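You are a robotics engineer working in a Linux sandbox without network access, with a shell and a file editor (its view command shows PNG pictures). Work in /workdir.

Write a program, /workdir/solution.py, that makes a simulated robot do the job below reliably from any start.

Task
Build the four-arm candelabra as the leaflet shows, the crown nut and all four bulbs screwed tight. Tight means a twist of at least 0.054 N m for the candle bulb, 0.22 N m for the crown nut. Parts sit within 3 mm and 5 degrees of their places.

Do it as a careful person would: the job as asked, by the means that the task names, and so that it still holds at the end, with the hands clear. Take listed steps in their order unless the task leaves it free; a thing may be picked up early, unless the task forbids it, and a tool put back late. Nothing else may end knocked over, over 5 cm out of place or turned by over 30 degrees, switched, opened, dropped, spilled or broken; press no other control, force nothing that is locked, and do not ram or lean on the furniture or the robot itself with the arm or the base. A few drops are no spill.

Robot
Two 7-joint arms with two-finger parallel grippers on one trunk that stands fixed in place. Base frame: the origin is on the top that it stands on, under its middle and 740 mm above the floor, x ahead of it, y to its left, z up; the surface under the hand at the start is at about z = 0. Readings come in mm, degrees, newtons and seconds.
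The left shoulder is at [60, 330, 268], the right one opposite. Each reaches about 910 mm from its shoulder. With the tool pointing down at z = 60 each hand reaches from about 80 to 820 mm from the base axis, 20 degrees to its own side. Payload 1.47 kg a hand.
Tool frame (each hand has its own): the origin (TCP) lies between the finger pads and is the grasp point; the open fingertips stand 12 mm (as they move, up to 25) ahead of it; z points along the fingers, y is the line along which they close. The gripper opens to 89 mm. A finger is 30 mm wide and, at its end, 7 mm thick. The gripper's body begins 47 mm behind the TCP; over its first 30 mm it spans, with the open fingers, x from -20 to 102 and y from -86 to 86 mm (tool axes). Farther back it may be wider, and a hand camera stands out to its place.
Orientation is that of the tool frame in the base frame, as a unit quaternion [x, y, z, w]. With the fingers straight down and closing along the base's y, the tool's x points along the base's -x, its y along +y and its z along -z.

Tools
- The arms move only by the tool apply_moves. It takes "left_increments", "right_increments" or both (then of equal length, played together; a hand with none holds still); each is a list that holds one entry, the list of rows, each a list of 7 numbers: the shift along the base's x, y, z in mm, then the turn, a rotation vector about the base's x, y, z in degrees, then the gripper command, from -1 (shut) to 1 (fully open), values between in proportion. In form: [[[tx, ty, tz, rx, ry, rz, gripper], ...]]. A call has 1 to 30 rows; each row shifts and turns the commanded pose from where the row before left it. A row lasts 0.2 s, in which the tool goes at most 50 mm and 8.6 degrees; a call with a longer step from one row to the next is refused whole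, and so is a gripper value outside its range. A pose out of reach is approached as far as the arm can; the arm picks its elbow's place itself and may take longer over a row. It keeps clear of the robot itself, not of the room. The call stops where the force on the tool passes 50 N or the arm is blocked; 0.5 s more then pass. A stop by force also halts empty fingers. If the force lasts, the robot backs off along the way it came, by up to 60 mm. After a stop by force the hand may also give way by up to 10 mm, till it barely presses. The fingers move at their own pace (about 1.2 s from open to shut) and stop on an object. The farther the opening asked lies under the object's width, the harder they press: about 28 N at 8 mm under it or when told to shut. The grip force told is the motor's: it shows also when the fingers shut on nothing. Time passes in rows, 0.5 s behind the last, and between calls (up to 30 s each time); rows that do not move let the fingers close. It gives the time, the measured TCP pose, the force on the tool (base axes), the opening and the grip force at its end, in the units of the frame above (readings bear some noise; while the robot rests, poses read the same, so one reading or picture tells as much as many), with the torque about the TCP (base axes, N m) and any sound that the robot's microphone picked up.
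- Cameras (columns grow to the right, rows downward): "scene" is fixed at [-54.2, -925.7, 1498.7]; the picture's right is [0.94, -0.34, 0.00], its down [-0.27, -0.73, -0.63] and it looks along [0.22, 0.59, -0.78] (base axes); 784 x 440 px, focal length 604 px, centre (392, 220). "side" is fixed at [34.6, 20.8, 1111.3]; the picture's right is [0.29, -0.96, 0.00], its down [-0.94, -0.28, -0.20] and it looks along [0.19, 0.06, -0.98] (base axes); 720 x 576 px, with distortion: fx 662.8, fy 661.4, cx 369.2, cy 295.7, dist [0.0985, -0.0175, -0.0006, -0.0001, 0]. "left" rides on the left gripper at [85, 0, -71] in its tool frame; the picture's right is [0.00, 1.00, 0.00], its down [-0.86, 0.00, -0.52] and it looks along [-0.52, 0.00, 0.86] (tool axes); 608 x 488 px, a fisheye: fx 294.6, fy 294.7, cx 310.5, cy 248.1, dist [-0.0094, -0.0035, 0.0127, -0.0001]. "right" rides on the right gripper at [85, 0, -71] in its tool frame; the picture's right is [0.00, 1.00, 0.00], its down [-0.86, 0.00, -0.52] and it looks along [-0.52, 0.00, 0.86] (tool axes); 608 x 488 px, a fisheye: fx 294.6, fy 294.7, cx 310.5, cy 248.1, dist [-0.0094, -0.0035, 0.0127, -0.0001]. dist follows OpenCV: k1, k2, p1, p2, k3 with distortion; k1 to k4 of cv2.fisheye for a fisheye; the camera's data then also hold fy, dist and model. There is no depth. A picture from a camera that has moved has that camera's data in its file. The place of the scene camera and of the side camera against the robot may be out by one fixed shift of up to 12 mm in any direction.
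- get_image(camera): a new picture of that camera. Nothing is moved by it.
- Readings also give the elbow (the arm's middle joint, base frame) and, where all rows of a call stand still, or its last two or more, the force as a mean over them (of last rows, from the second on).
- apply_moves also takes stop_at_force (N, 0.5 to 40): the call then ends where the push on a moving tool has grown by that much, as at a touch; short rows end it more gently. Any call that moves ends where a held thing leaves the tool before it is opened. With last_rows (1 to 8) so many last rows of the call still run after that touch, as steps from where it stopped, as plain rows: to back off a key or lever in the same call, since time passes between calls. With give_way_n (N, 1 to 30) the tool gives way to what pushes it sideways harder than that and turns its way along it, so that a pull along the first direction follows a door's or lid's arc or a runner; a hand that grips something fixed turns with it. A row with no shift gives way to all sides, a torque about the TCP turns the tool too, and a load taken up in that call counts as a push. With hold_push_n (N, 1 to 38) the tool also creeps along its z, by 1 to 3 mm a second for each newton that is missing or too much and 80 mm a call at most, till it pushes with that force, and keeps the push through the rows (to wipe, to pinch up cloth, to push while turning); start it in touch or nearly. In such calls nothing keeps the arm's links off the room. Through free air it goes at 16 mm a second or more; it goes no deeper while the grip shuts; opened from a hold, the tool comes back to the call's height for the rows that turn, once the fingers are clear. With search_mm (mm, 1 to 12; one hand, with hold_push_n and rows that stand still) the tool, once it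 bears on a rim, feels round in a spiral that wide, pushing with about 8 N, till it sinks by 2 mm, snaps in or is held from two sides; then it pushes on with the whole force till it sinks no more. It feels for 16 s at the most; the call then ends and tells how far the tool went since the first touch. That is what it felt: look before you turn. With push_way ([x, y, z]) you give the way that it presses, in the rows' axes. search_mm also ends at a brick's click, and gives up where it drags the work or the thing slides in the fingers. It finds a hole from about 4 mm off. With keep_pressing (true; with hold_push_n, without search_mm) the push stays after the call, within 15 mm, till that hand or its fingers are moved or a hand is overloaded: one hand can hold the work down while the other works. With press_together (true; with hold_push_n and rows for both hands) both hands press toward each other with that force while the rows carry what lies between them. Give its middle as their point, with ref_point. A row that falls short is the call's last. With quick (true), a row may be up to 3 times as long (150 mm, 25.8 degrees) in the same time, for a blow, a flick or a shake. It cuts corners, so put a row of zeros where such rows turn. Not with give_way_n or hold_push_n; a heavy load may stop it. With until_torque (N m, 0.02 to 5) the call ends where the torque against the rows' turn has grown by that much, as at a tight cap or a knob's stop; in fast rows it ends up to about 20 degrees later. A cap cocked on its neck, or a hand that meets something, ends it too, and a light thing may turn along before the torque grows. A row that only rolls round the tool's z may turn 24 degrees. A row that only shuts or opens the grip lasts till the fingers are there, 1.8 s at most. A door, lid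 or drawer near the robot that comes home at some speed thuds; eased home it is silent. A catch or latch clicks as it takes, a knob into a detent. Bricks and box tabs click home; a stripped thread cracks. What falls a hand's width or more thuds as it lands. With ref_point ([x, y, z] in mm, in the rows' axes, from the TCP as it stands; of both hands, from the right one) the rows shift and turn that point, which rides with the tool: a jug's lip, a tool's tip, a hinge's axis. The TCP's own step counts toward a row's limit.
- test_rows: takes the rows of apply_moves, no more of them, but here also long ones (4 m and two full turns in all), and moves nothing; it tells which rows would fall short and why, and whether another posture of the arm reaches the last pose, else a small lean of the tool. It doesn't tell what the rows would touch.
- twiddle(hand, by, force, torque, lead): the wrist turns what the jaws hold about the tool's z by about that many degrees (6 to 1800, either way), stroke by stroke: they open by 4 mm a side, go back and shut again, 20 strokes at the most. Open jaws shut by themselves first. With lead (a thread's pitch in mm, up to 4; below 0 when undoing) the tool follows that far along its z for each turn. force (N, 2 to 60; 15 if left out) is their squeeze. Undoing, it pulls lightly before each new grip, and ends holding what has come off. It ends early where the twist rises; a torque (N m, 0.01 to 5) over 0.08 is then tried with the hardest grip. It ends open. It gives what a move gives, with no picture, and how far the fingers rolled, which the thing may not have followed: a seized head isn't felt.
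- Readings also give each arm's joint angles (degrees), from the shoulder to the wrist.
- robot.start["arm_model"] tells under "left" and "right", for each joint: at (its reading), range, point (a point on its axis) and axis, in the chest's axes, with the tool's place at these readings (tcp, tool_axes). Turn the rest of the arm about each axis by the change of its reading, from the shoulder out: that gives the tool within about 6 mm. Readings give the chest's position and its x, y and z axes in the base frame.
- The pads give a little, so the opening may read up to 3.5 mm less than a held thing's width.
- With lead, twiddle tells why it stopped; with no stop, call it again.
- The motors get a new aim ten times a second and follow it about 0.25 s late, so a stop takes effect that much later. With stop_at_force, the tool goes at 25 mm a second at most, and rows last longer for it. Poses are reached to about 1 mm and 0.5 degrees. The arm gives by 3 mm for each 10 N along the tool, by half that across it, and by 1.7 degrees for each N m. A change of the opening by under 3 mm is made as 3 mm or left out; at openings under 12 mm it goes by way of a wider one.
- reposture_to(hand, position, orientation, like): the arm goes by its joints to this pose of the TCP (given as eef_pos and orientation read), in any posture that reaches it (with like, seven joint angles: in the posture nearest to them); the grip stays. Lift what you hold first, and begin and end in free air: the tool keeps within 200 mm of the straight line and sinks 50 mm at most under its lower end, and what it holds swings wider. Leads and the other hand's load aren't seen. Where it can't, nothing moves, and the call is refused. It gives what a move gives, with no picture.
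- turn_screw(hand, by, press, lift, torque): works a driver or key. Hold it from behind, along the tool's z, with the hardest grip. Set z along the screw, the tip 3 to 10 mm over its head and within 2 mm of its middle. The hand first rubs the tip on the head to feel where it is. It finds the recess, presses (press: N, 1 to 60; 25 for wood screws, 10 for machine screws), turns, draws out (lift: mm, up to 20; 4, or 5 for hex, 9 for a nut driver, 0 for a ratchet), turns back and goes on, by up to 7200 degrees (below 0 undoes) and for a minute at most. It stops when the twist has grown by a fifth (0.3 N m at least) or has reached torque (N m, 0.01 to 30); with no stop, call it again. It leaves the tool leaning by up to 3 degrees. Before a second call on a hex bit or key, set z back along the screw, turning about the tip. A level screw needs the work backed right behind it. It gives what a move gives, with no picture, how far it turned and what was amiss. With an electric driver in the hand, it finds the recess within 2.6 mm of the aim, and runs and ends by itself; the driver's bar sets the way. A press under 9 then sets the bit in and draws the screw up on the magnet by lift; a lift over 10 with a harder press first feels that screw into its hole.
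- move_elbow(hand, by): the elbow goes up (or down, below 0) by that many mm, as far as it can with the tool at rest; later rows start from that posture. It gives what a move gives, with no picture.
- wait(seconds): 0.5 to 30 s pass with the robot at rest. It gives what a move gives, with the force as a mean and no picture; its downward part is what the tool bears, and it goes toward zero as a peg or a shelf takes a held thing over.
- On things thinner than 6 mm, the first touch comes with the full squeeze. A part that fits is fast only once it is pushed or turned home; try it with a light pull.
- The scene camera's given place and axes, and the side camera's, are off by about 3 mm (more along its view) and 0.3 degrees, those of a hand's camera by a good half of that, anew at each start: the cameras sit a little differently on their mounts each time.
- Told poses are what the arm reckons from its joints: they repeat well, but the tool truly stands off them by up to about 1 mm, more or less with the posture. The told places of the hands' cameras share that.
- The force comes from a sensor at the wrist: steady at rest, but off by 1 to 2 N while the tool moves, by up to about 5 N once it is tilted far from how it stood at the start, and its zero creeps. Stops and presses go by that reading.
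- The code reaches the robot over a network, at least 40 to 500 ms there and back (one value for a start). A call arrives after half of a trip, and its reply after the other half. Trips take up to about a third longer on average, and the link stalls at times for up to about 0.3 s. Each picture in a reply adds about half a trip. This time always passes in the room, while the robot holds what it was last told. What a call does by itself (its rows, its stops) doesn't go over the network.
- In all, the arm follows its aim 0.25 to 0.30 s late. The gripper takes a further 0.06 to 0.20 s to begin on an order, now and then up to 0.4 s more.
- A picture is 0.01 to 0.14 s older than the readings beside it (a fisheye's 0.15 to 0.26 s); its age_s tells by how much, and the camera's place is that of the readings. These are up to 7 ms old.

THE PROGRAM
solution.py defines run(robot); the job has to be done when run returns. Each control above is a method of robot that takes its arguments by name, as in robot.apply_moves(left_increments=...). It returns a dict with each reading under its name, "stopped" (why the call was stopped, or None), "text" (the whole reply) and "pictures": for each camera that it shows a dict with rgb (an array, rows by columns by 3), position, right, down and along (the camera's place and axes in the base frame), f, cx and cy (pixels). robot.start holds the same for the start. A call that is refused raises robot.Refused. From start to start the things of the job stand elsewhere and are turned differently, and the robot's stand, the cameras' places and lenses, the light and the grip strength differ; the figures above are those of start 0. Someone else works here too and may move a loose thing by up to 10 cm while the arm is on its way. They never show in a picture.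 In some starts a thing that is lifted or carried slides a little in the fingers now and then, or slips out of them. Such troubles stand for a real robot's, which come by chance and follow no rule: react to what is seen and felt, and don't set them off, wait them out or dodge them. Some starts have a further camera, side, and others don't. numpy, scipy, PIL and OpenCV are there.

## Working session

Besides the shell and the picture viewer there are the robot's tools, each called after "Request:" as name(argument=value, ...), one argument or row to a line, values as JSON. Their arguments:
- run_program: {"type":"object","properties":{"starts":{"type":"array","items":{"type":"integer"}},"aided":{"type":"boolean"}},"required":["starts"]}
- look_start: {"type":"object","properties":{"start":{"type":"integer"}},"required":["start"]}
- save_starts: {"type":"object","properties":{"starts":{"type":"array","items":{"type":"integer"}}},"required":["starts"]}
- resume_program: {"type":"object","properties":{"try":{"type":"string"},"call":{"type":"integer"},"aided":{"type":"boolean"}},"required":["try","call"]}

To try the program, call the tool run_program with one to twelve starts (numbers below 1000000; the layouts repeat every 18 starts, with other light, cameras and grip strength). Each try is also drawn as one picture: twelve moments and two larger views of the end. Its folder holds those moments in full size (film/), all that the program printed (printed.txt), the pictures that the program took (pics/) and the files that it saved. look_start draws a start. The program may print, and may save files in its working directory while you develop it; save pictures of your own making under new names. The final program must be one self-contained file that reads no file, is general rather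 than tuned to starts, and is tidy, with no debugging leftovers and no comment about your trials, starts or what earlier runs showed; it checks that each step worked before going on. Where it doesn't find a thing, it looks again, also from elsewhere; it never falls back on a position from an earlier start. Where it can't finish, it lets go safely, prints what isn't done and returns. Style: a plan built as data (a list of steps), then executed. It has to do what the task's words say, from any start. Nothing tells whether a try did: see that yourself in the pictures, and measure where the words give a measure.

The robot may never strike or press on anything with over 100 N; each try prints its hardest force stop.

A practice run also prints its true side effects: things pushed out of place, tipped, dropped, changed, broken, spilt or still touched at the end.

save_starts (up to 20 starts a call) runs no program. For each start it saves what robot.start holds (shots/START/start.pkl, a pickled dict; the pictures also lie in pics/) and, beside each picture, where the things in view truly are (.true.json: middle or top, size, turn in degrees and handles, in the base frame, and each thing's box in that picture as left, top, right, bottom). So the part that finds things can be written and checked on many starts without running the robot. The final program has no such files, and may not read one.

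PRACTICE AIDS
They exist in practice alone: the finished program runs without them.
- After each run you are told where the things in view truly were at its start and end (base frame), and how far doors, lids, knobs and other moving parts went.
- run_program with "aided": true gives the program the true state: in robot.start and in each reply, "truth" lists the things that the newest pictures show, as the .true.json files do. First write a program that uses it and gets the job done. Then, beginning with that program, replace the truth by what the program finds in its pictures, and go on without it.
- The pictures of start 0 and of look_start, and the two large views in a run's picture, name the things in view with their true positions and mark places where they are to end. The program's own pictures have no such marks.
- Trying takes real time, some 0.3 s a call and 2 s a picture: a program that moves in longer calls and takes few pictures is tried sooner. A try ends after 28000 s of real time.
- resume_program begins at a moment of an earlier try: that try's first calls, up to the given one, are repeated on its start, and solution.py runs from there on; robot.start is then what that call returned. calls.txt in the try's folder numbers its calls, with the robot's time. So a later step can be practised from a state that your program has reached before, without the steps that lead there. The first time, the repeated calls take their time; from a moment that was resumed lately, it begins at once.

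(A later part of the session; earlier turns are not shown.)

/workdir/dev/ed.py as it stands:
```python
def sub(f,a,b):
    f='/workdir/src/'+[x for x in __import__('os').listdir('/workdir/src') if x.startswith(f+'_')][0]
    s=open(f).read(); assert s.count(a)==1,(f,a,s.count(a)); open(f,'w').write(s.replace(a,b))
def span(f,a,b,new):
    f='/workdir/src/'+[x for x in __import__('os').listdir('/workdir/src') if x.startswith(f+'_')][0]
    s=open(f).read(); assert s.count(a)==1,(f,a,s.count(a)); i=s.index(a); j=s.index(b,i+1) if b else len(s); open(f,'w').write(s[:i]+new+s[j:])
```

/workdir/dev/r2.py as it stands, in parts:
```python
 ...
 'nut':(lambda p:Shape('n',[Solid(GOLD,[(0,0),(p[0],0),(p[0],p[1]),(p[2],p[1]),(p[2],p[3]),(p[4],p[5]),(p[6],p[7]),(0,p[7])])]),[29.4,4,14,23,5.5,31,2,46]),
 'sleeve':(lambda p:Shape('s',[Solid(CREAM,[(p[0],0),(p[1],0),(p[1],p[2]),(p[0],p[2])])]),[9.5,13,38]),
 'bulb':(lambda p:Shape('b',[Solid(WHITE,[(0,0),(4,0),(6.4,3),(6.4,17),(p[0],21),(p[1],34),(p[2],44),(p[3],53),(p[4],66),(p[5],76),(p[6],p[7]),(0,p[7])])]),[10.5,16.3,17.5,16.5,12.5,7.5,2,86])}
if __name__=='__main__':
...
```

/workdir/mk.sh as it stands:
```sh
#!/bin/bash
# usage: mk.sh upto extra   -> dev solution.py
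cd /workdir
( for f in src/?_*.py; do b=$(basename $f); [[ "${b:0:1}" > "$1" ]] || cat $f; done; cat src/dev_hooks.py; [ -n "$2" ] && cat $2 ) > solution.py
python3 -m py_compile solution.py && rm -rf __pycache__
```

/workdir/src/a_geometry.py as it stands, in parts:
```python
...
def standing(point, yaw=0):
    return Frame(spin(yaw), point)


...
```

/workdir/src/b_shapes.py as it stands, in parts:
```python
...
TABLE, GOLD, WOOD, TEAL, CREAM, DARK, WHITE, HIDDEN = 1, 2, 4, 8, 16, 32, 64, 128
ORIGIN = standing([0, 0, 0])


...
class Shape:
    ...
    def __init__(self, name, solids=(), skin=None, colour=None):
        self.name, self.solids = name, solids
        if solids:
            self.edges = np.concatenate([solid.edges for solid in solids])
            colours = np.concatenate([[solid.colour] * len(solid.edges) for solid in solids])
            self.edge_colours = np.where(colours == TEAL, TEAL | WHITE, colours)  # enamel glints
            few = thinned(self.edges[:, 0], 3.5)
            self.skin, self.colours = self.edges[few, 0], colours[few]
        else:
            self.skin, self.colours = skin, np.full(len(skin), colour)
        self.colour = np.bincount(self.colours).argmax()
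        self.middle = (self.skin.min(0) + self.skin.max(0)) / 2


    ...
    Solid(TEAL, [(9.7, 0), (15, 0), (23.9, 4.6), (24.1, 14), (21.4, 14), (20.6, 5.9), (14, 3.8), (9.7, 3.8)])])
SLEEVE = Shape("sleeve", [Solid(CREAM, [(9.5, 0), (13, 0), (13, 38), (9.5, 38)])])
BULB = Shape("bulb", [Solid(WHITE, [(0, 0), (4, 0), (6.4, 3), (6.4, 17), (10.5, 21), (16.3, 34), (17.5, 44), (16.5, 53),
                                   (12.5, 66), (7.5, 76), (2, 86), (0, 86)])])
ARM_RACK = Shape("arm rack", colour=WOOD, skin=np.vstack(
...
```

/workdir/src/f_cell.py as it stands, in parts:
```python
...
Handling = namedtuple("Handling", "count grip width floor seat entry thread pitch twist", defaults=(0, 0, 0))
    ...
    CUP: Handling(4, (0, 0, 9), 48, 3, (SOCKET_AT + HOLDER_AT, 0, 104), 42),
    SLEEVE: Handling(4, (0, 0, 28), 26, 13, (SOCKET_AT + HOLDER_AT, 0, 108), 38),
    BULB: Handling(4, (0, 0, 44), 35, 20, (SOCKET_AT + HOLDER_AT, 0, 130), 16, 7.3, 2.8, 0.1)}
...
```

View /workdir/runs/021_start2/film.png

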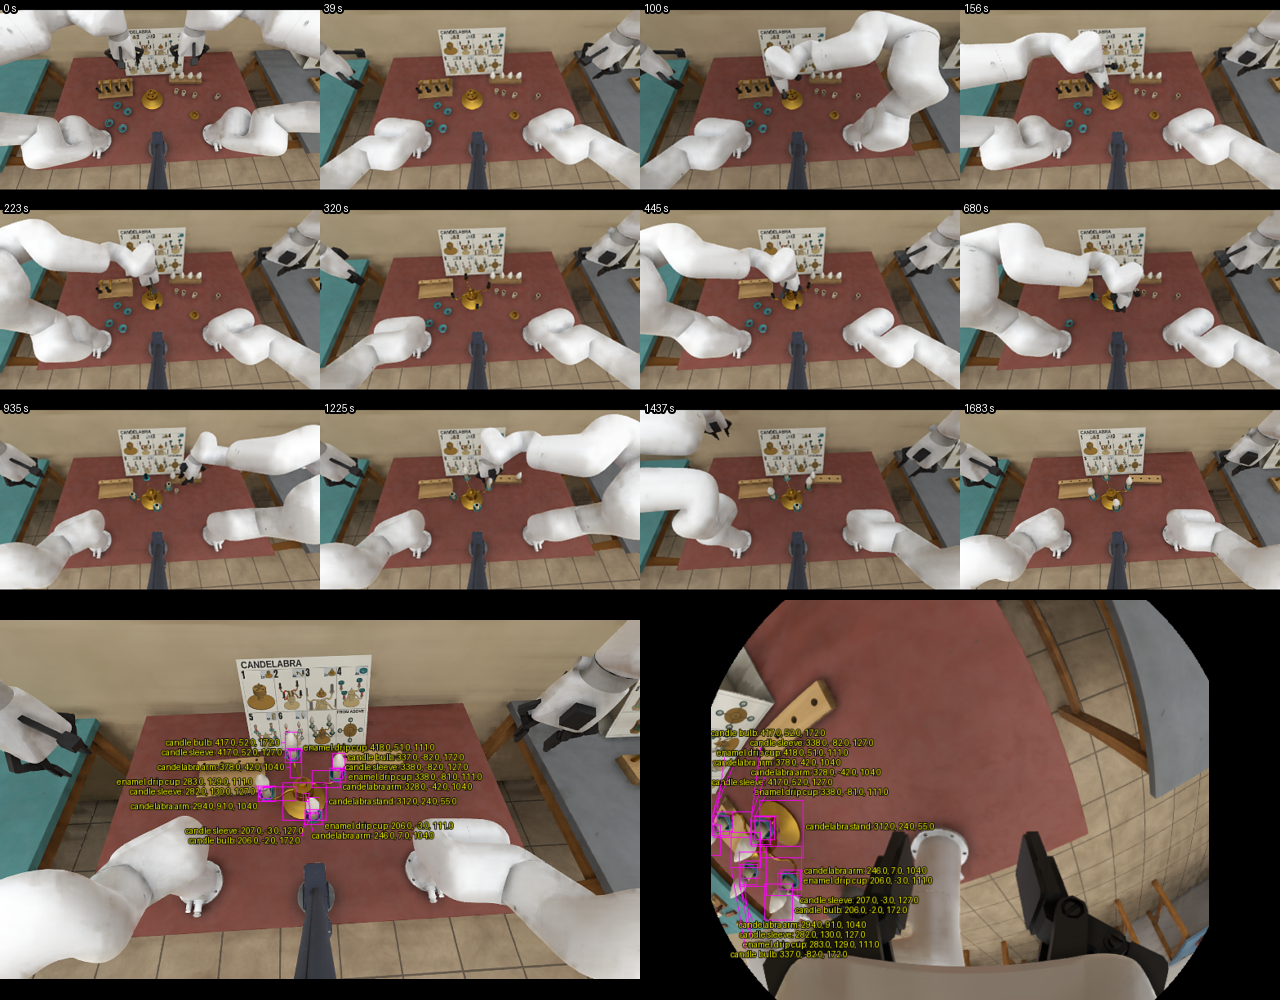

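View /workdir/v/m.png

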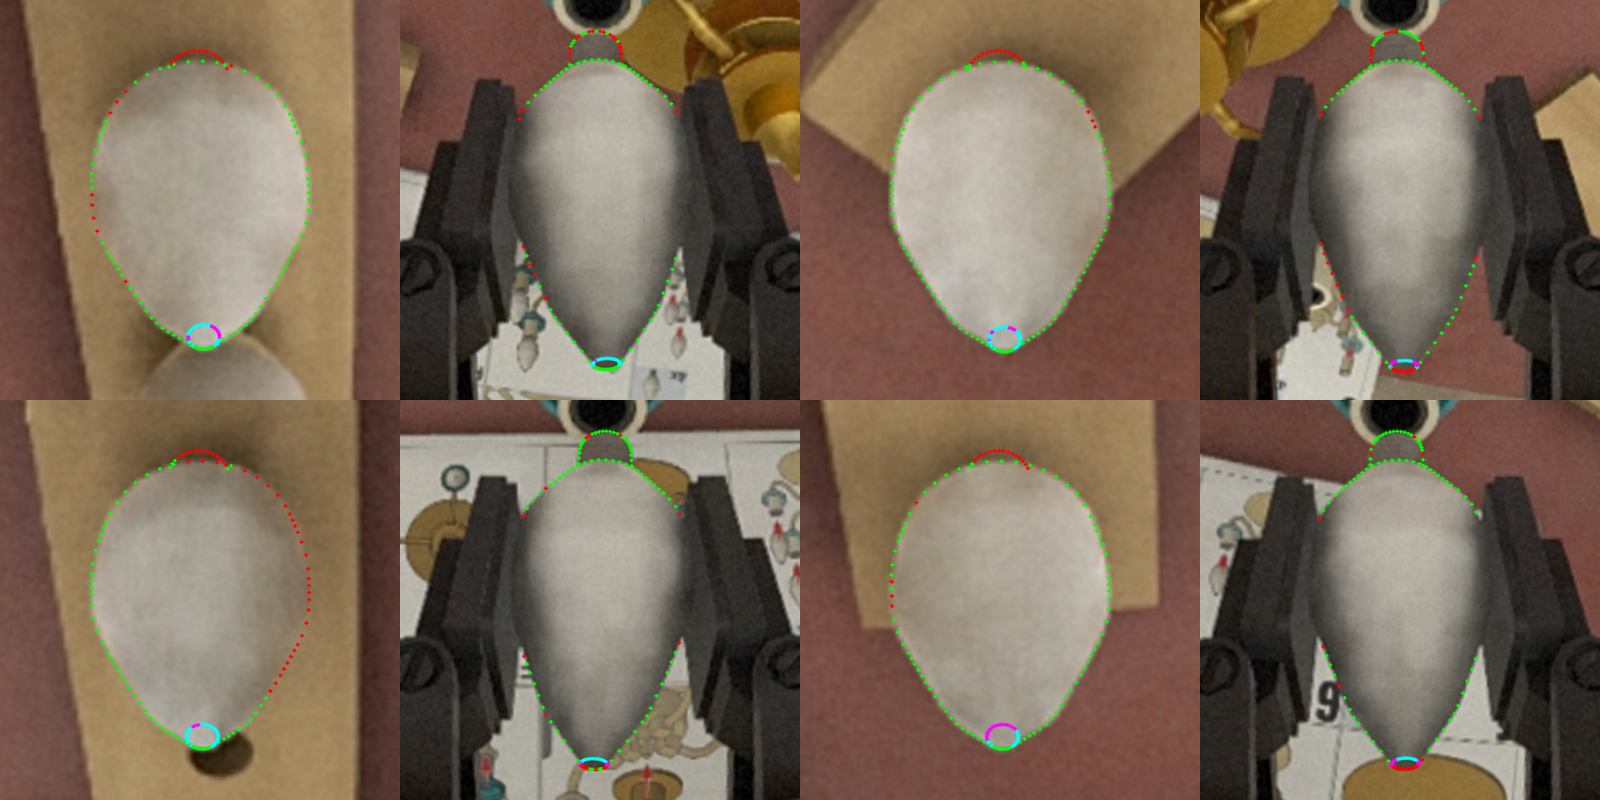

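```bash
cd /workdir/dev; python3 - <<'E'
from ed import *
sub('b','''            self.edge_colours = np.where(colours == TEAL, TEAL | WHITE, colours)  # enamel glints
''','''            self.edge_colours = np.array([colour | GLINT_OR_SHADE.get(colour, 0) for colour in colours])
''')
sub('b','''ORIGIN = standing([0, 0, 0])
''','''GLINT_OR_SHADE = {TEAL: WHITE, WHITE: CREAM | DARK, CREAM: WHITE}
ORIGIN = standing([0, 0, 0])
''')
sub('b','''(10.5, 21), (16.3, 34), (17.5, 44), (16.5, 53),
                                   (12.5, 66), (7.5, 76), (2, 86), (0, 86)])])''','''(10.7, 21), (17, 34), (17.9, 44), (17.2, 53),
                                   (12.5, 66), (8.4, 76), (2, 86), (0, 86)])])''')
E
sed -i 's/\[10.5,16.3,17.5,16.5,12.5,7.5,2,86\]/[10.7,17,17.9,17.2,12.5,8.4,2,86]/' r2.py
python3 r2.py bulb 021_start1 021_start2; cp ../v/m.png ../v/m1.png; python3 r2.py sleeve 021_start1 021_start2
```

```text
18
0 0.86 [10.7 17.  17.9 17.2 12.5  8.4  2.  86. ]
1 0.865 [10.6 17.  17.9 17.2 12.5  8.4  2.  86. ]
2 0.866 [10.7 17.  18.  17.2 12.5  8.5  2.  86. ]
3 0.881 [10.7 17.  18.  17.2 12.5  8.4  2.  86. ]
sigma [0.12 0.09 0.11 0.09 0.08 0.08 0.04 0.11]
written
16
0 0.729 [ 9.5 12.6 38.2]
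1 0.739 [ 9.5 12.6 38.3]
2 0.738 [ 9.5 12.5 38.3]
3 0.737 [ 9.5 12.5 38.4]
sigma [0.05 0.05 0.09]
written
```

View /workdir/v/m.png

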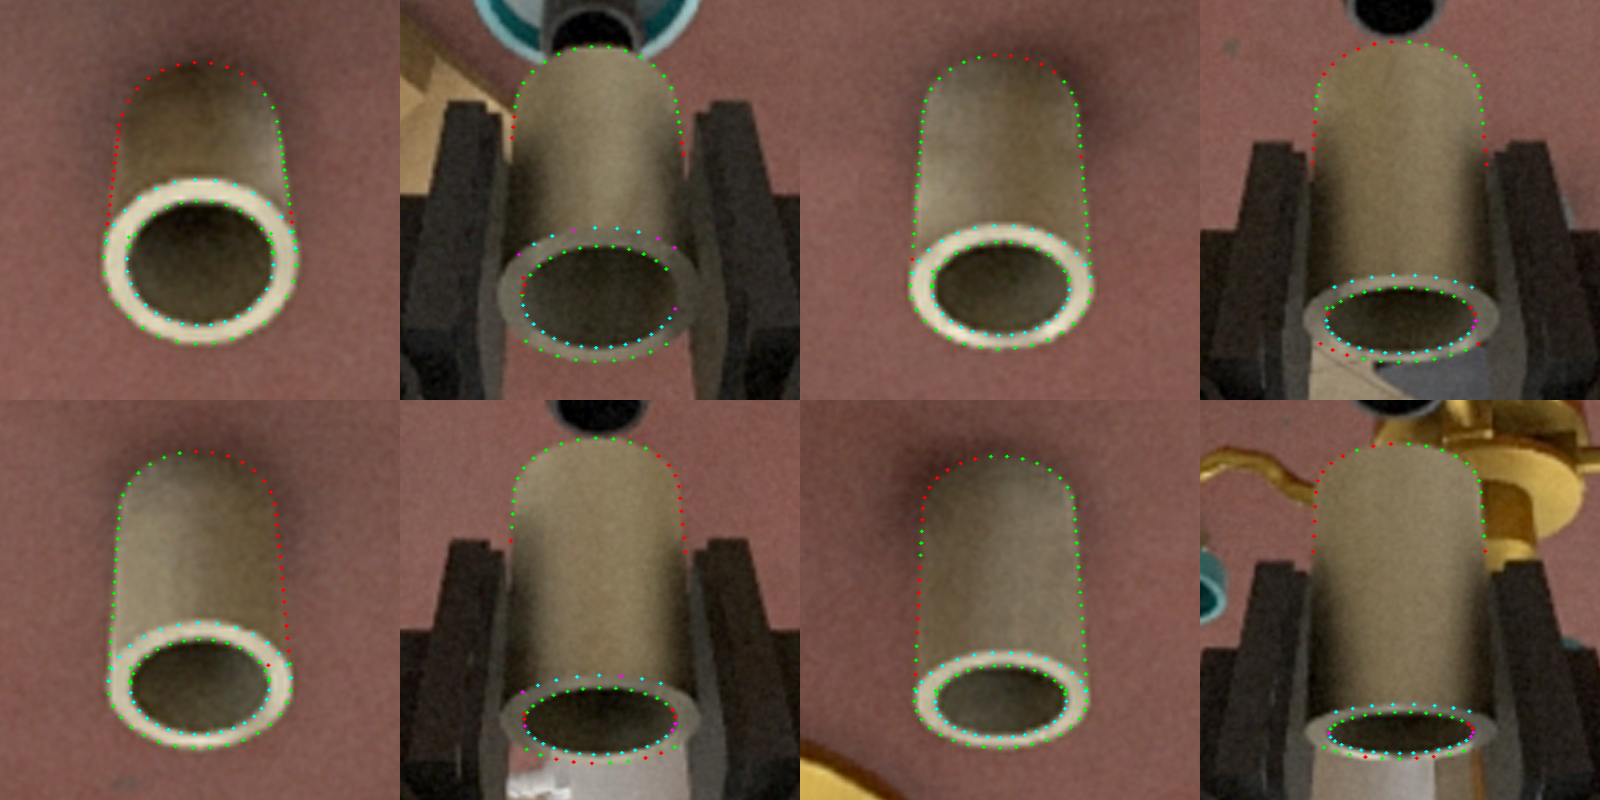

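```bash
cd /workdir/dev; python3 - <<'E'
from ed import *
sub('b','CREAM: WHITE}','CREAM: WHITE | WOOD | DARK}')
sub('b','[(9.5, 0), (13, 0), (13, 38), (9.5, 38)]','[(9.5, 0), (12.5, 0), (12.5, 38.2), (9.5, 38.2)]')
sub('f','SLEEVE: Handling(4, (0, 0, 28), 26,','SLEEVE: Handling(4, (0, 0, 28), 25,')
E
sed -i 's/\[9.5,13,38\]/[9.5,12.5,38.2]/' r2.py
python3 r2.py sleeve 021_start1 021_start2; grep -A3 -B12 "GAUGE 92" ../runs/021_start1/log.txt | cut -c1-200; cd ..; ./mk.sh z
```

```text
16
0 0.8 [ 9.5 12.5 38.3]
1 0.797 [ 9.5 12.5 38.3]
2 0.798 [ 9.6 12.5 38.3]
3 0.798 [ 9.6 12.5 38.4]
sigma [0.05 0.04 0.09]
written
   . 875.0 r apply [ 344.2 -341.7  152.3 -194.8   -0.2    0.1] F [-0.2  0.   0.2] Mz 0.01 w 44.8 j7 30.2  
   # pic 90
   MEASURE 0.62 [ 344.4 -340.7    0. ] [0.  0.  0.1]
   . 877.1 r apply [ 343.6 -341.   102.  -194.8   -0.2    0.1] F [-0.1 -0.3  0.1] Mz 0.01 w 44.8 j7 29.7  
   # pic 91
   MEASURE 0.63 [ 344.4 -340.8    0. ] [0. 0. 0.]
   . 879.0 r apply [ 344.9 -341.3   67.2 -194.9    0.3    0.2] F [-0.1 -0.2  0.2] Mz 0.01 w 44.8 j7 29.1  
   . 881.6 r apply [ 344.6 -341.2   42.1 -194.8    0.3    0.2] F [-0.1 -0.3  0.1] Mz 0.01 w 44.8 j7 27.3 {'stop_at_force': 6} 
   . 883.2 r apply [ 344.6 -341.2   42.1 -194.8    0.3    0.2] F [-0.2 -0.3  0.3] Mz 0.0 w 25.6 j7 27.3  
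   . 884.5 r apply [ 344.2 -341.1   50.2 -194.8    0.3    0.2] F [ 0.  -0.1 -0.3] Mz 0.0 w 25.6 j7 28.1  
   . 886.7 r apply [ 344.  -340.3  160.9 -194.8   -0.2    0.1] F [-0.3 -0.2  0. ] Mz 0.01 w 25.6 j7 30.2  
   # pic 92
   GAUGE 92 sleeve 0.5 [-0.4  0.   0. ] 0.49 [-0.6  0.   0.1] [-0.  -0.2  0. ]
SET sleeve 1 [ 389.8   79.9  150.1 -240.7    0.7    0.4] 1.02
   . 894.8 r apply [ 360.1  132.4  240.2 -240.9    0.7    0.4] F [-0.3 -0.5 -0.2] Mz 0.01 w 25.6 j7 118.2  
   # pic 93
```

Request:
run_program(
  starts=[3,4,5,6,7,8,9,10],
)

```text
start 3: the program ran to its end; ended at 1508 s after 505 calls; force stops 0; side effects: none; picture: runs/022_start3/film.png
truly, at the start (base frame, mm): candelabra stand middle [297.0, 37.0, 55.0], turned -38.0 degrees; candelabra arm middle [358.0, 375.0, 54.0], turned -179.0 degrees; enamel drip cup middle [112.0, 423.0, 7.0], turned -65.0 degrees; candle sleeve middle [261.0, -159.0, 19.0], turned -68.0 degrees; candelabra arm middle [359.0, 316.0, 54.0], turned -179.0 degrees; enamel drip cup middle [209.0, 393.0, 7.0], turned -119.0 degrees; candle sleeve middle [235.0, -245.0, 19.0], turned -112.0 degrees; candelabra arm middle [361.0, 256.0, 54.0], turned -179.0 degrees; enamel drip cup middle [98.0, 177.0, 7.0], turned -94.0 degrees; candle sleeve middle [171.0, -285.0, 19.0], turned -92.0 degrees; candelabra arm middle [362.0, 196.0, 54.0], turned -179.0 degrees; enamel drip cup middle [239.0, 196.0, 7.0], turned -71.0 degrees; candle sleeve middle [255.0, -362.0, 19.0], turned -72.0 degrees; candle bulb middle [415.0, -141.0, 51.0], turned 67.0 degrees; candle bulb middle [392.0, -196.0, 51.0], turned 67.0 degrees; candle bulb middle [369.0, -251.0, 51.0], turned 67.0 degrees
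truly, at the end (base frame, mm): candelabra stand middle [297.0, 37.0, 55.0], turned -38.0 degrees; candelabra arm middle [253.0, -16.0, 104.0], turned -130.0 degrees; enamel drip cup middle [214.0, 108.0, 111.0], turned 163.0 degrees; candle sleeve middle [367.0, 120.0, 127.0], turned 57.0 degrees; candelabra arm middle [341.0, 90.0, 104.0], turned 49.0 degrees; enamel drip cup middle [383.0, -30.0, 111.0], turned 112.0 degrees; candle sleeve middle [383.0, -31.0, 127.0], turned 135.0 degrees; candelabra arm middle [245.0, 82.0, 104.0], turned 139.0 degrees; enamel drip cup middle [368.0, 121.0, 111.0], turned -164.0 degrees; candle sleeve middle [214.0, 108.0, 127.0], turned -73.0 degrees; candelabra arm middle [351.0, -6.0, 104.0], turned -39.0 degrees; enamel drip cup middle [227.0, -46.0, 111.0], turned -144.0 degrees; candle sleeve middle [227.0, -47.0, 127.0], turned 23.0 degrees; candle bulb middle [215.0, 108.0, 172.0], turned -108.0 degrees; candle bulb middle [227.0, -46.0, 172.0], turned -137.0 degrees; candle bulb middle [382.0, -31.0, 173.0], turned -179.0 degrees
The candelabra is built.

start 4: the program ran to its end; ended at 1601 s after 544 calls; force stops 0; side effects: none; picture: runs/022_start4/film.png
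truly, at the start (base frame, mm): candelabra stand middle [259.0, 12.0, 55.0], turned -21.0 degrees; candelabra arm middle [355.0, 397.0, 54.0], turned 172.0 degrees; enamel drip cup middle [114.0, 485.0, 7.0], turned -118.0 degrees; candle sleeve middle [220.0, -131.0, 19.0], turned -121.0 degrees; candelabra arm middle [347.0, 337.0, 54.0], turned 172.0 degrees; enamel drip cup middle [161.0, 361.0, 7.0], turned -85.0 degrees; candle sleeve middle [269.0, -150.0, 19.0], turned -90.0 degrees; candelabra arm middle [339.0, 278.0, 54.0], turned 172.0 degrees; enamel drip cup middle [129.0, 221.0, 7.0], turned -92.0 degrees; candle sleeve middle [151.0, -230.0, 19.0], turned -58.0 degrees; candelabra arm middle [330.0, 218.0, 54.0], turned 172.0 degrees; enamel drip cup middle [210.0, 199.0, 7.0], turned -83.0 degrees; candle sleeve middle [320.0, -300.0, 19.0], turned -115.0 degrees; candle bulb middle [410.0, -124.0, 51.0], turned 94.0 degrees; candle bulb middle [414.0, -184.0, 51.0], turned 94.0 degrees; candle bulb middle [418.0, -244.0, 51.0], turned 94.0 degrees
truly, at the end (base frame, mm): candelabra stand middle [259.0, 12.0, 55.0], turned -21.0 degrees; candelabra arm middle [284.0, 75.0, 104.0], turned 68.0 degrees; enamel drip cup middle [299.0, 113.0, 111.0], turned 65.0 degrees; candle sleeve middle [158.0, 52.0, 127.0], turned -37.0 degrees; candelabra arm middle [235.0, -53.0, 104.0], turned -111.0 degrees; enamel drip cup middle [221.0, -90.0, 111.0], turned -136.0 degrees; candle sleeve middle [220.0, -91.0, 127.0], turned 95.0 degrees; candelabra arm middle [323.0, -14.0, 104.0], turned -22.0 degrees; enamel drip cup middle [158.0, 52.0, 111.0], turned -84.0 degrees; candle sleeve middle [299.0, 113.0, 127.0], turned -65.0 degrees; candelabra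 arm middle [195.0, 36.0, 104.0], turned 158.0 degrees; enamel drip cup middle [360.0, -30.0, 111.0], turned -90.0 degrees; candle sleeve middle [360.0, -30.0, 127.0], turned 26.0 degrees; candle bulb middle [158.0, 52.0, 172.0], turned 73.0 degrees; candle bulb middle [221.0, -90.0, 172.0], turned 43.0 degrees; candle bulb middle [299.0, 113.0, 172.0], turned 14.0 degrees
set in arm 2: the left hand was held up
The candelabra is built.

start 5: the program ran to its end; ended at 1479 s after 509 calls; force stops 0; side effects: none; picture: runs/022_start5/film.png
truly, at the start (base frame, mm): candelabra stand middle [309.0, 9.0, 55.0], turned -30.0 degrees; candelabra arm middle [398.0, 414.0, 54.0], turned -175.0 degrees; enamel drip cup middle [177.0, 432.0, 7.0], turned -86.0 degrees; candle sleeve middle [323.0, -220.0, 19.0], turned -94.0 degrees; candelabra arm middle [404.0, 354.0, 54.0], turned -175.0 degrees; enamel drip cup middle [175.0, 278.0, 7.0], turned -80.0 degrees; candle sleeve middle [274.0, -275.0, 19.0], turned -73.0 degrees; candelabra arm middle [409.0, 295.0, 54.0], turned -175.0 degrees; enamel drip cup middle [323.0, 154.0, 7.0], turned -106.0 degrees; candle sleeve middle [236.0, -335.0, 19.0], turned -86.0 degrees; candelabra arm middle [415.0, 235.0, 54.0], turned -175.0 degrees; enamel drip cup middle [164.0, 130.0, 7.0], turned -102.0 degrees; candle sleeve middle [230.0, -406.0, 19.0], turned -53.0 degrees; candle bulb middle [465.0, -158.0, 51.0], turned 70.0 degrees; candle bulb middle [444.0, -214.0, 51.0], turned 70.0 degrees; candle bulb middle [423.0, -271.0, 51.0], turned 70.0 degrees
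truly, at the end (base frame, mm): candelabra stand middle [310.0, 8.0, 55.0], turned -31.0 degrees; candelabra arm middle [252.0, 45.0, 104.0], turned 147.0 degrees; enamel drip cup middle [365.0, 102.0, 111.0], turned -86.0 degrees; candle sleeve middle [403.0, -48.0, 127.0], turned 144.0 degrees; candelabra arm middle [369.0, -28.0, 104.0], turned -32.0 degrees; enamel drip cup middle [218.0, 66.0, 111.0], turned -173.0 degrees; candle sleeve middle [366.0, 102.0, 127.0], turned -59.0 degrees; candelabra arm middle [345.0, 67.0, 104.0], turned 60.0 degrees; enamel drip cup middle [251.0, -83.0, 111.0], turned 86.0 degrees; candle sleeve middle [252.0, -83.0, 127.0], turned -105.0 degrees; candelabra arm middle [274.0, -50.0, 104.0], turned -123.0 degrees; enamel drip cup middle [404.0, -48.0, 111.0], turned -92.0 degrees; candle sleeve middle [219.0, 66.0, 127.0], turned -41.0 degrees; candle bulb middle [251.0, -84.0, 172.0], turned 70.0 degrees; candle bulb middle [218.0, 67.0, 172.0], turned 24.0 degrees; candle bulb middle [403.0, -49.0, 173.0], turned -4.0 degrees
The candelabra is built.

start 6: the program ran to its end; ended at 1441 s after 507 calls; force stops 0; side effects: none; picture: runs/022_start6/film.png
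truly, at the start (base frame, mm): candelabra stand middle [357.0, 87.0, 55.0], turned -67.0 degrees; candelabra arm middle [404.0, 420.0, 54.0], turned 169.0 degrees; enamel drip cup middle [146.0, 408.0, 7.0], turned -108.0 degrees; candle sleeve middle [376.0, -59.0, 19.0], turned -77.0 degrees; candelabra arm middle [393.0, 361.0, 54.0], turned 169.0 degrees; enamel drip cup middle [251.0, 456.0, 7.0], turned -111.0 degrees; candle sleeve middle [307.0, -84.0, 19.0], turned -119.0 degrees; candelabra arm middle [381.0, 303.0, 54.0], turned 169.0 degrees; enamel drip cup middle [242.0, 377.0, 7.0], turned -91.0 degrees; candle sleeve middle [394.0, -125.0, 19.0], turned -105.0 degrees; candelabra arm middle [370.0, 244.0, 54.0], turned 169.0 degrees; enamel drip cup middle [239.0, 233.0, 7.0], turned -110.0 degrees; candle sleeve middle [364.0, -278.0, 19.0], turned -102.0 degrees; candle bulb middle [459.0, -141.0, 51.0], turned 94.0 degrees; candle bulb middle [463.0, -201.0, 51.0], turned 94.0 degrees; candle bulb middle [467.0, -261.0, 51.0], turned 94.0 degrees
truly, at the end (base frame, mm): candelabra stand middle [357.0, 87.0, 55.0], turned -66.0 degrees; candelabra arm middle [294.0, 60.0, 104.0], turned -157.0 degrees; enamel drip cup middle [257.0, 44.0, 111.0], turned -115.0 degrees; candle sleeve middle [315.0, 187.0, 127.0], turned -114.0 degrees; candelabra arm middle [383.0, 24.0, 104.0], turned -68.0 degrees; enamel drip cup middle [457.0, 129.0, 111.0], turned -88.0 degrees; candle sleeve middle [458.0, 130.0, 127.0], turned -36.0 degrees; candelabra arm middle [420.0, 114.0, 104.0], turned 23.0 degrees; enamel drip cup middle [314.0, 187.0, 111.0], turned 113.0 degrees; candle sleeve middle [399.0, -14.0, 127.0], turned -127.0 degrees; candelabra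 arm middle [330.0, 150.0, 104.0], turned 113.0 degrees; enamel drip cup middle [399.0, -14.0, 111.0], turned -163.0 degrees; candle sleeve middle [257.0, 44.0, 127.0], turned 56.0 degrees; candle bulb middle [457.0, 130.0, 173.0], turned 13.0 degrees; candle bulb middle [315.0, 188.0, 172.0], turned 13.0 degrees; candle bulb middle [257.0, 44.0, 172.0], turned 42.0 degrees
The candelabra is built.

start 7: the program ran to its end; ended at 744 s after 242 calls; force stops 0; side effects: candel arm is still touched; picture: runs/022_start7/film.png
truly, at the start (base frame, mm): candelabra stand middle [325.0, 3.0, 55.0], turned -52.0 degrees; candelabra arm middle [394.0, 360.0, 54.0], turned 178.0 degrees; enamel drip cup middle [368.0, 451.0, 7.0], turned -122.0 degrees; candle sleeve middle [453.0, -134.0, 19.0], turned -101.0 degrees; candelabra arm middle [392.0, 300.0, 54.0], turned 178.0 degrees; enamel drip cup middle [254.0, 374.0, 7.0], turned -82.0 degrees; candle sleeve middle [324.0, -170.0, 19.0], turned -79.0 degrees; candelabra arm middle [390.0, 240.0, 54.0], turned 178.0 degrees; enamel drip cup middle [151.0, 195.0, 7.0], turned -107.0 degrees; candle sleeve middle [211.0, -283.0, 19.0], turned -75.0 degrees; candelabra arm middle [387.0, 180.0, 54.0], turned 178.0 degrees; enamel drip cup middle [162.0, 87.0, 7.0], turned -68.0 degrees; candle sleeve middle [346.0, -313.0, 19.0], turned -65.0 degrees; candle bulb middle [417.0, -207.0, 51.0], turned 103.0 degrees; candle bulb middle [431.0, -265.0, 51.0], turned 103.0 degrees; candle bulb middle [445.0, -324.0, 51.0], turned 103.0 degrees
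truly, at the end (base frame, mm): candelabra stand middle [324.0, 3.0, 55.0], turned -51.0 degrees; candelabra arm middle [396.0, 365.0, 54.0], turned 177.0 degrees; enamel drip cup middle [368.0, 451.0, 7.0], turned -122.0 degrees; candle sleeve middle [453.0, -134.0, 19.0], turned -101.0 degrees; candelabra arm middle [384.0, 306.0, 55.0], turned 177.0 degrees; enamel drip cup middle [254.0, 374.0, 7.0], turned -82.0 degrees; candle sleeve middle [324.0, -170.0, 19.0], turned -79.0 degrees; candelabra arm middle [389.0, 245.0, 54.0], turned 177.0 degrees; enamel drip cup middle [151.0, 195.0, 7.0], turned -107.0 degrees; candle sleeve middle [211.0, -283.0, 19.0], turned -75.0 degrees; candelabra arm middle [270.0, -40.0, 103.0], turned -141.0 degrees; enamel drip cup middle [162.0, 87.0, 7.0], turned -68.0 degrees; candle sleeve middle [346.0, -313.0, 19.0], turned -65.0 degrees; candle bulb middle [417.0, -207.0, 51.0], turned 103.0 degrees; candle bulb middle [431.0, -265.0, 51.0], turned 103.0 degrees; candle bulb middle [445.0, -324.0, 51.0], turned 103.0 degrees
set in arm 2: the arm did not go in
set in arm 2: the arm did not go in
set in arm 2: the arm did not go in
set in arm 2: the arm did not go in
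set in arm 2: the arm did not go in
Not done: set in arm 2; set in arm 3; set in arm 4; set on the crown nut; screw the crown nut tight; set on drip cup 1; set on drip cup 2; set on drip cup 3; set on drip cup 4; set on sleeve 1; set on sleeve 2; set on sleeve 3; set on sleeve 4; set in bulb 1; screw bulb 1 tight; set in bulb 2; screw bulb 2 tight; set in bulb 3; screw bulb 3 tight; set in bulb 4; screw bulb 4 tight

start 8: the program ran to its end; ended at 869 s after 321 calls; force stops 0; side effects: none; picture: runs/022_start8/film.png
truly, at the start (base frame, mm): candelabra stand middle [343.0, 72.0, 55.0], turned -19.0 degrees; candelabra arm middle [414.0, 443.0, 54.0], turned -179.0 degrees; enamel drip cup middle [151.0, 388.0, 7.0], turned -128.0 degrees; candle sleeve middle [311.0, -69.0, 19.0], turned -114.0 degrees; candelabra arm middle [416.0, 383.0, 54.0], turned -179.0 degrees; enamel drip cup middle [239.0, 420.0, 7.0], turned -109.0 degrees; candle sleeve middle [296.0, -171.0, 19.0], turned -84.0 degrees; candelabra arm middle [417.0, 323.0, 54.0], turned -179.0 degrees; enamel drip cup middle [184.0, 307.0, 7.0], turned -91.0 degrees; candle sleeve middle [306.0, -224.0, 19.0], turned -125.0 degrees; candelabra arm middle [418.0, 263.0, 54.0], turned -179.0 degrees; enamel drip cup middle [135.0, 169.0, 7.0], turned -86.0 degrees; candle sleeve middle [232.0, -316.0, 19.0], turned -76.0 degrees; candle bulb middle [405.0, -112.0, 51.0], turned 102.0 degrees; candle bulb middle [417.0, -170.0, 51.0], turned 102.0 degrees; candle bulb middle [430.0, -229.0, 51.0], turned 102.0 degrees
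truly, at the end (base frame, mm): candelabra stand middle [415.0, 121.0, 55.0], turned -21.0 degrees; candelabra arm middle [350.0, 145.0, 106.0], turned 159.0 degrees; enamel drip cup middle [151.0, 388.0, 7.0], turned -128.0 degrees; candle sleeve middle [311.0, -69.0, 19.0], turned -114.0 degrees; candelabra arm middle [391.0, 57.0, 103.0], turned -111.0 degrees; enamel drip cup middle [239.0, 420.0, 7.0], turned -109.0 degrees; candle sleeve middle [296.0, -171.0, 19.0], turned -84.0 degrees; candelabra arm middle [439.0, 186.0, 103.0], turned 69.0 degrees; enamel drip cup middle [184.0, 307.0, 7.0], turned -91.0 degrees; candle sleeve middle [306.0, -224.0, 19.0], turned -125.0 degrees; candelabra arm middle [418.0, 263.0, 54.0], turned -179.0 degrees; enamel drip cup middle [135.0, 169.0, 7.0], turned -86.0 degrees; candle sleeve middle [232.0, -316.0, 19.0], turned -76.0 degrees; candle bulb middle [405.0, -112.0, 51.0], turned 102.0 degrees; candle bulb middle [417.0, -170.0, 51.0], turned 102.0 degrees; candle bulb middle [430.0, -229.0, 51.0], turned 102.0 degrees
set in arm 4: no arm is in reach
set in arm 4: no arm is in reach
set in arm 4: no arm is in reach
set in arm 4: no arm is in reach
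set in arm 4: no arm is in reach
Not done: set in arm 4; set on the crown nut; screw the crown nut tight; set on drip cup 1; set on drip cup 2; set on drip cup 3; set on drip cup 4; set on sleeve 1; set on sleeve 2; set on sleeve 3; set on sleeve 4; set in bulb 1; screw bulb 1 tight; set in bulb 2; screw bulb 2 tight; set in bulb 3; screw bulb 3 tight; set in bulb 4; screw bulb 4 tight

start 9: the program ran to its end; ended at 1365 s after 588 calls; force stops 0; side effects: none; picture: runs/022_start9/film.png
truly, at the start (base frame, mm): candelabra stand middle [322.0, 23.0, 55.0], turned -49.0 degrees; candelabra arm middle [339.0, 391.0, 54.0], turned -173.0 degrees; enamel drip cup middle [76.0, 451.0, 7.0], turned -113.0 degrees; candle sleeve middle [268.0, -126.0, 19.0], turned -73.0 degrees; candelabra arm middle [346.0, 332.0, 54.0], turned -173.0 degrees; enamel drip cup middle [222.0, 419.0, 7.0], turned -74.0 degrees; candle sleeve middle [214.0, -168.0, 19.0], turned -96.0 degrees; candelabra arm middle [353.0, 272.0, 54.0], turned -173.0 degrees; enamel drip cup middle [96.0, 227.0, 7.0], turned -120.0 degrees; candle sleeve middle [253.0, -288.0, 19.0], turned -84.0 degrees; candelabra arm middle [360.0, 213.0, 54.0], turned -173.0 degrees; enamel drip cup middle [184.0, 210.0, 7.0], turned -99.0 degrees; candle sleeve middle [240.0, -366.0, 19.0], turned -95.0 degrees; candle bulb middle [354.0, -146.0, 51.0], turned 92.0 degrees; candle bulb middle [356.0, -206.0, 51.0], turned 92.0 degrees; candle bulb middle [359.0, -266.0, 51.0], turned 92.0 degrees
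truly, at the end (base frame, mm): candelabra stand middle [322.0, 23.0, 55.0], turned -49.0 degrees; candelabra arm middle [277.0, 75.0, 104.0], turned 131.0 degrees; enamel drip cup middle [76.0, 451.0, 7.0], turned -113.0 degrees; candle sleeve middle [268.0, -126.0, 19.0], turned -73.0 degrees; candelabra arm middle [270.0, -22.0, 104.0], turned -139.0 degrees; enamel drip cup middle [405.0, 94.0, 111.0], turned -4.0 degrees; candle sleeve middle [214.0, -168.0, 19.0], turned -96.0 degrees; candelabra arm middle [367.0, -29.0, 104.0], turned -49.0 degrees; enamel drip cup middle [393.0, -60.0, 111.0], turned -170.0 degrees; candle sleeve middle [253.0, -288.0, 19.0], turned -84.0 degrees; candelabra arm middle [374.0, 68.0, 104.0], turned 41.0 degrees; enamel drip cup middle [251.0, 105.0, 111.0], turned 106.0 degrees; candle sleeve middle [240.0, -366.0, 19.0], turned -95.0 degrees; candle bulb middle [354.0, -146.0, 51.0], turned 92.0 degrees; candle bulb middle [356.0, -206.0, 51.0], turned 92.0 degrees; candle bulb middle [359.0, -266.0, 51.0], turned 92.0 degrees
set on drip cup 3: the left hand has no clear way
set on drip cup 3: the left hand was held up
set on drip cup 3: no drip cup is in reach
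set on drip cup 4: the left hand was held up
set on drip cup 4: no drip cup is in reach
set on drip cup 4: no drip cup is in reach
set on drip cup 4: no drip cup is in reach
set on drip cup 4: no drip cup is in reach
Not done: set on drip cup 4; set on sleeve 1; set on sleeve 2; set on sleeve 3; set on sleeve 4; set in bulb 1; screw bulb 1 tight; set in bulb 2; screw bulb 2 tight; set in bulb 3; screw bulb 3 tight; set in bulb 4; screw bulb 4 tight

start 10: the program ran to its end; ended at 1755 s after 555 calls; force stops 0; side effects: none; picture: runs/022_start10/film.png
truly, at the start (base frame, mm): candelabra stand middle [376.0, 67.0, 55.0], turned -43.0 degrees; candelabra arm middle [372.0, 528.0, 54.0], turned -179.0 degrees; enamel drip cup middle [122.0, 478.0, 7.0], turned -64.0 degrees; candle sleeve middle [312.0, -88.0, 19.0], turned -112.0 degrees; candelabra arm middle [373.0, 468.0, 54.0], turned -179.0 degrees; enamel drip cup middle [162.0, 339.0, 7.0], turned -79.0 degrees; candle sleeve middle [239.0, -96.0, 19.0], turned -64.0 degrees; candelabra arm middle [373.0, 408.0, 54.0], turned -179.0 degrees; enamel drip cup middle [248.0, 395.0, 7.0], turned -80.0 degrees; candle sleeve middle [307.0, -207.0, 19.0], turned -115.0 degrees; candelabra arm middle [374.0, 348.0, 54.0], turned -179.0 degrees; enamel drip cup middle [176.0, 210.0, 7.0], turned -105.0 degrees; candle sleeve middle [339.0, -308.0, 19.0], turned -88.0 degrees; candle bulb middle [450.0, -103.0, 51.0], turned 82.0 degrees; candle bulb middle [442.0, -162.0, 51.0], turned 82.0 degrees; candle bulb middle [433.0, -222.0, 51.0], turned 82.0 degrees
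truly, at the end (base frame, mm): candelabra stand middle [376.0, 67.0, 55.0], turned -43.0 degrees; candelabra arm middle [426.0, 20.0, 104.0], turned -44.0 degrees; enamel drip cup middle [452.0, 145.0, 111.0], turned 72.0 degrees; candle sleeve middle [455.0, -8.0, 127.0], turned 100.0 degrees; candelabra arm middle [327.0, 115.0, 104.0], turned 135.0 degrees; enamel drip cup middle [298.0, 143.0, 111.0], turned 116.0 degrees; candle sleeve middle [297.0, 143.0, 127.0], turned 11.0 degrees; candelabra arm middle [424.0, 116.0, 104.0], turned 45.0 degrees; enamel drip cup middle [455.0, -8.0, 111.0], turned -51.0 degrees; candle sleeve middle [452.0, 145.0, 127.0], turned 168.0 degrees; candelabra arm middle [329.0, 17.0, 104.0], turned -133.0 degrees; enamel drip cup middle [301.0, -13.0, 111.0], turned -118.0 degrees; candle sleeve middle [301.0, -12.0, 127.0], turned 138.0 degrees; candle bulb middle [452.0, 145.0, 172.0], turned -51.0 degrees; candle bulb middle [455.0, -8.0, 173.0], turned 175.0 degrees; candle bulb middle [298.0, 143.0, 172.0], turned 38.0 degrees
set on drip cup 1: the drip cup slipped out of the fingers
The candelabra is built.
```

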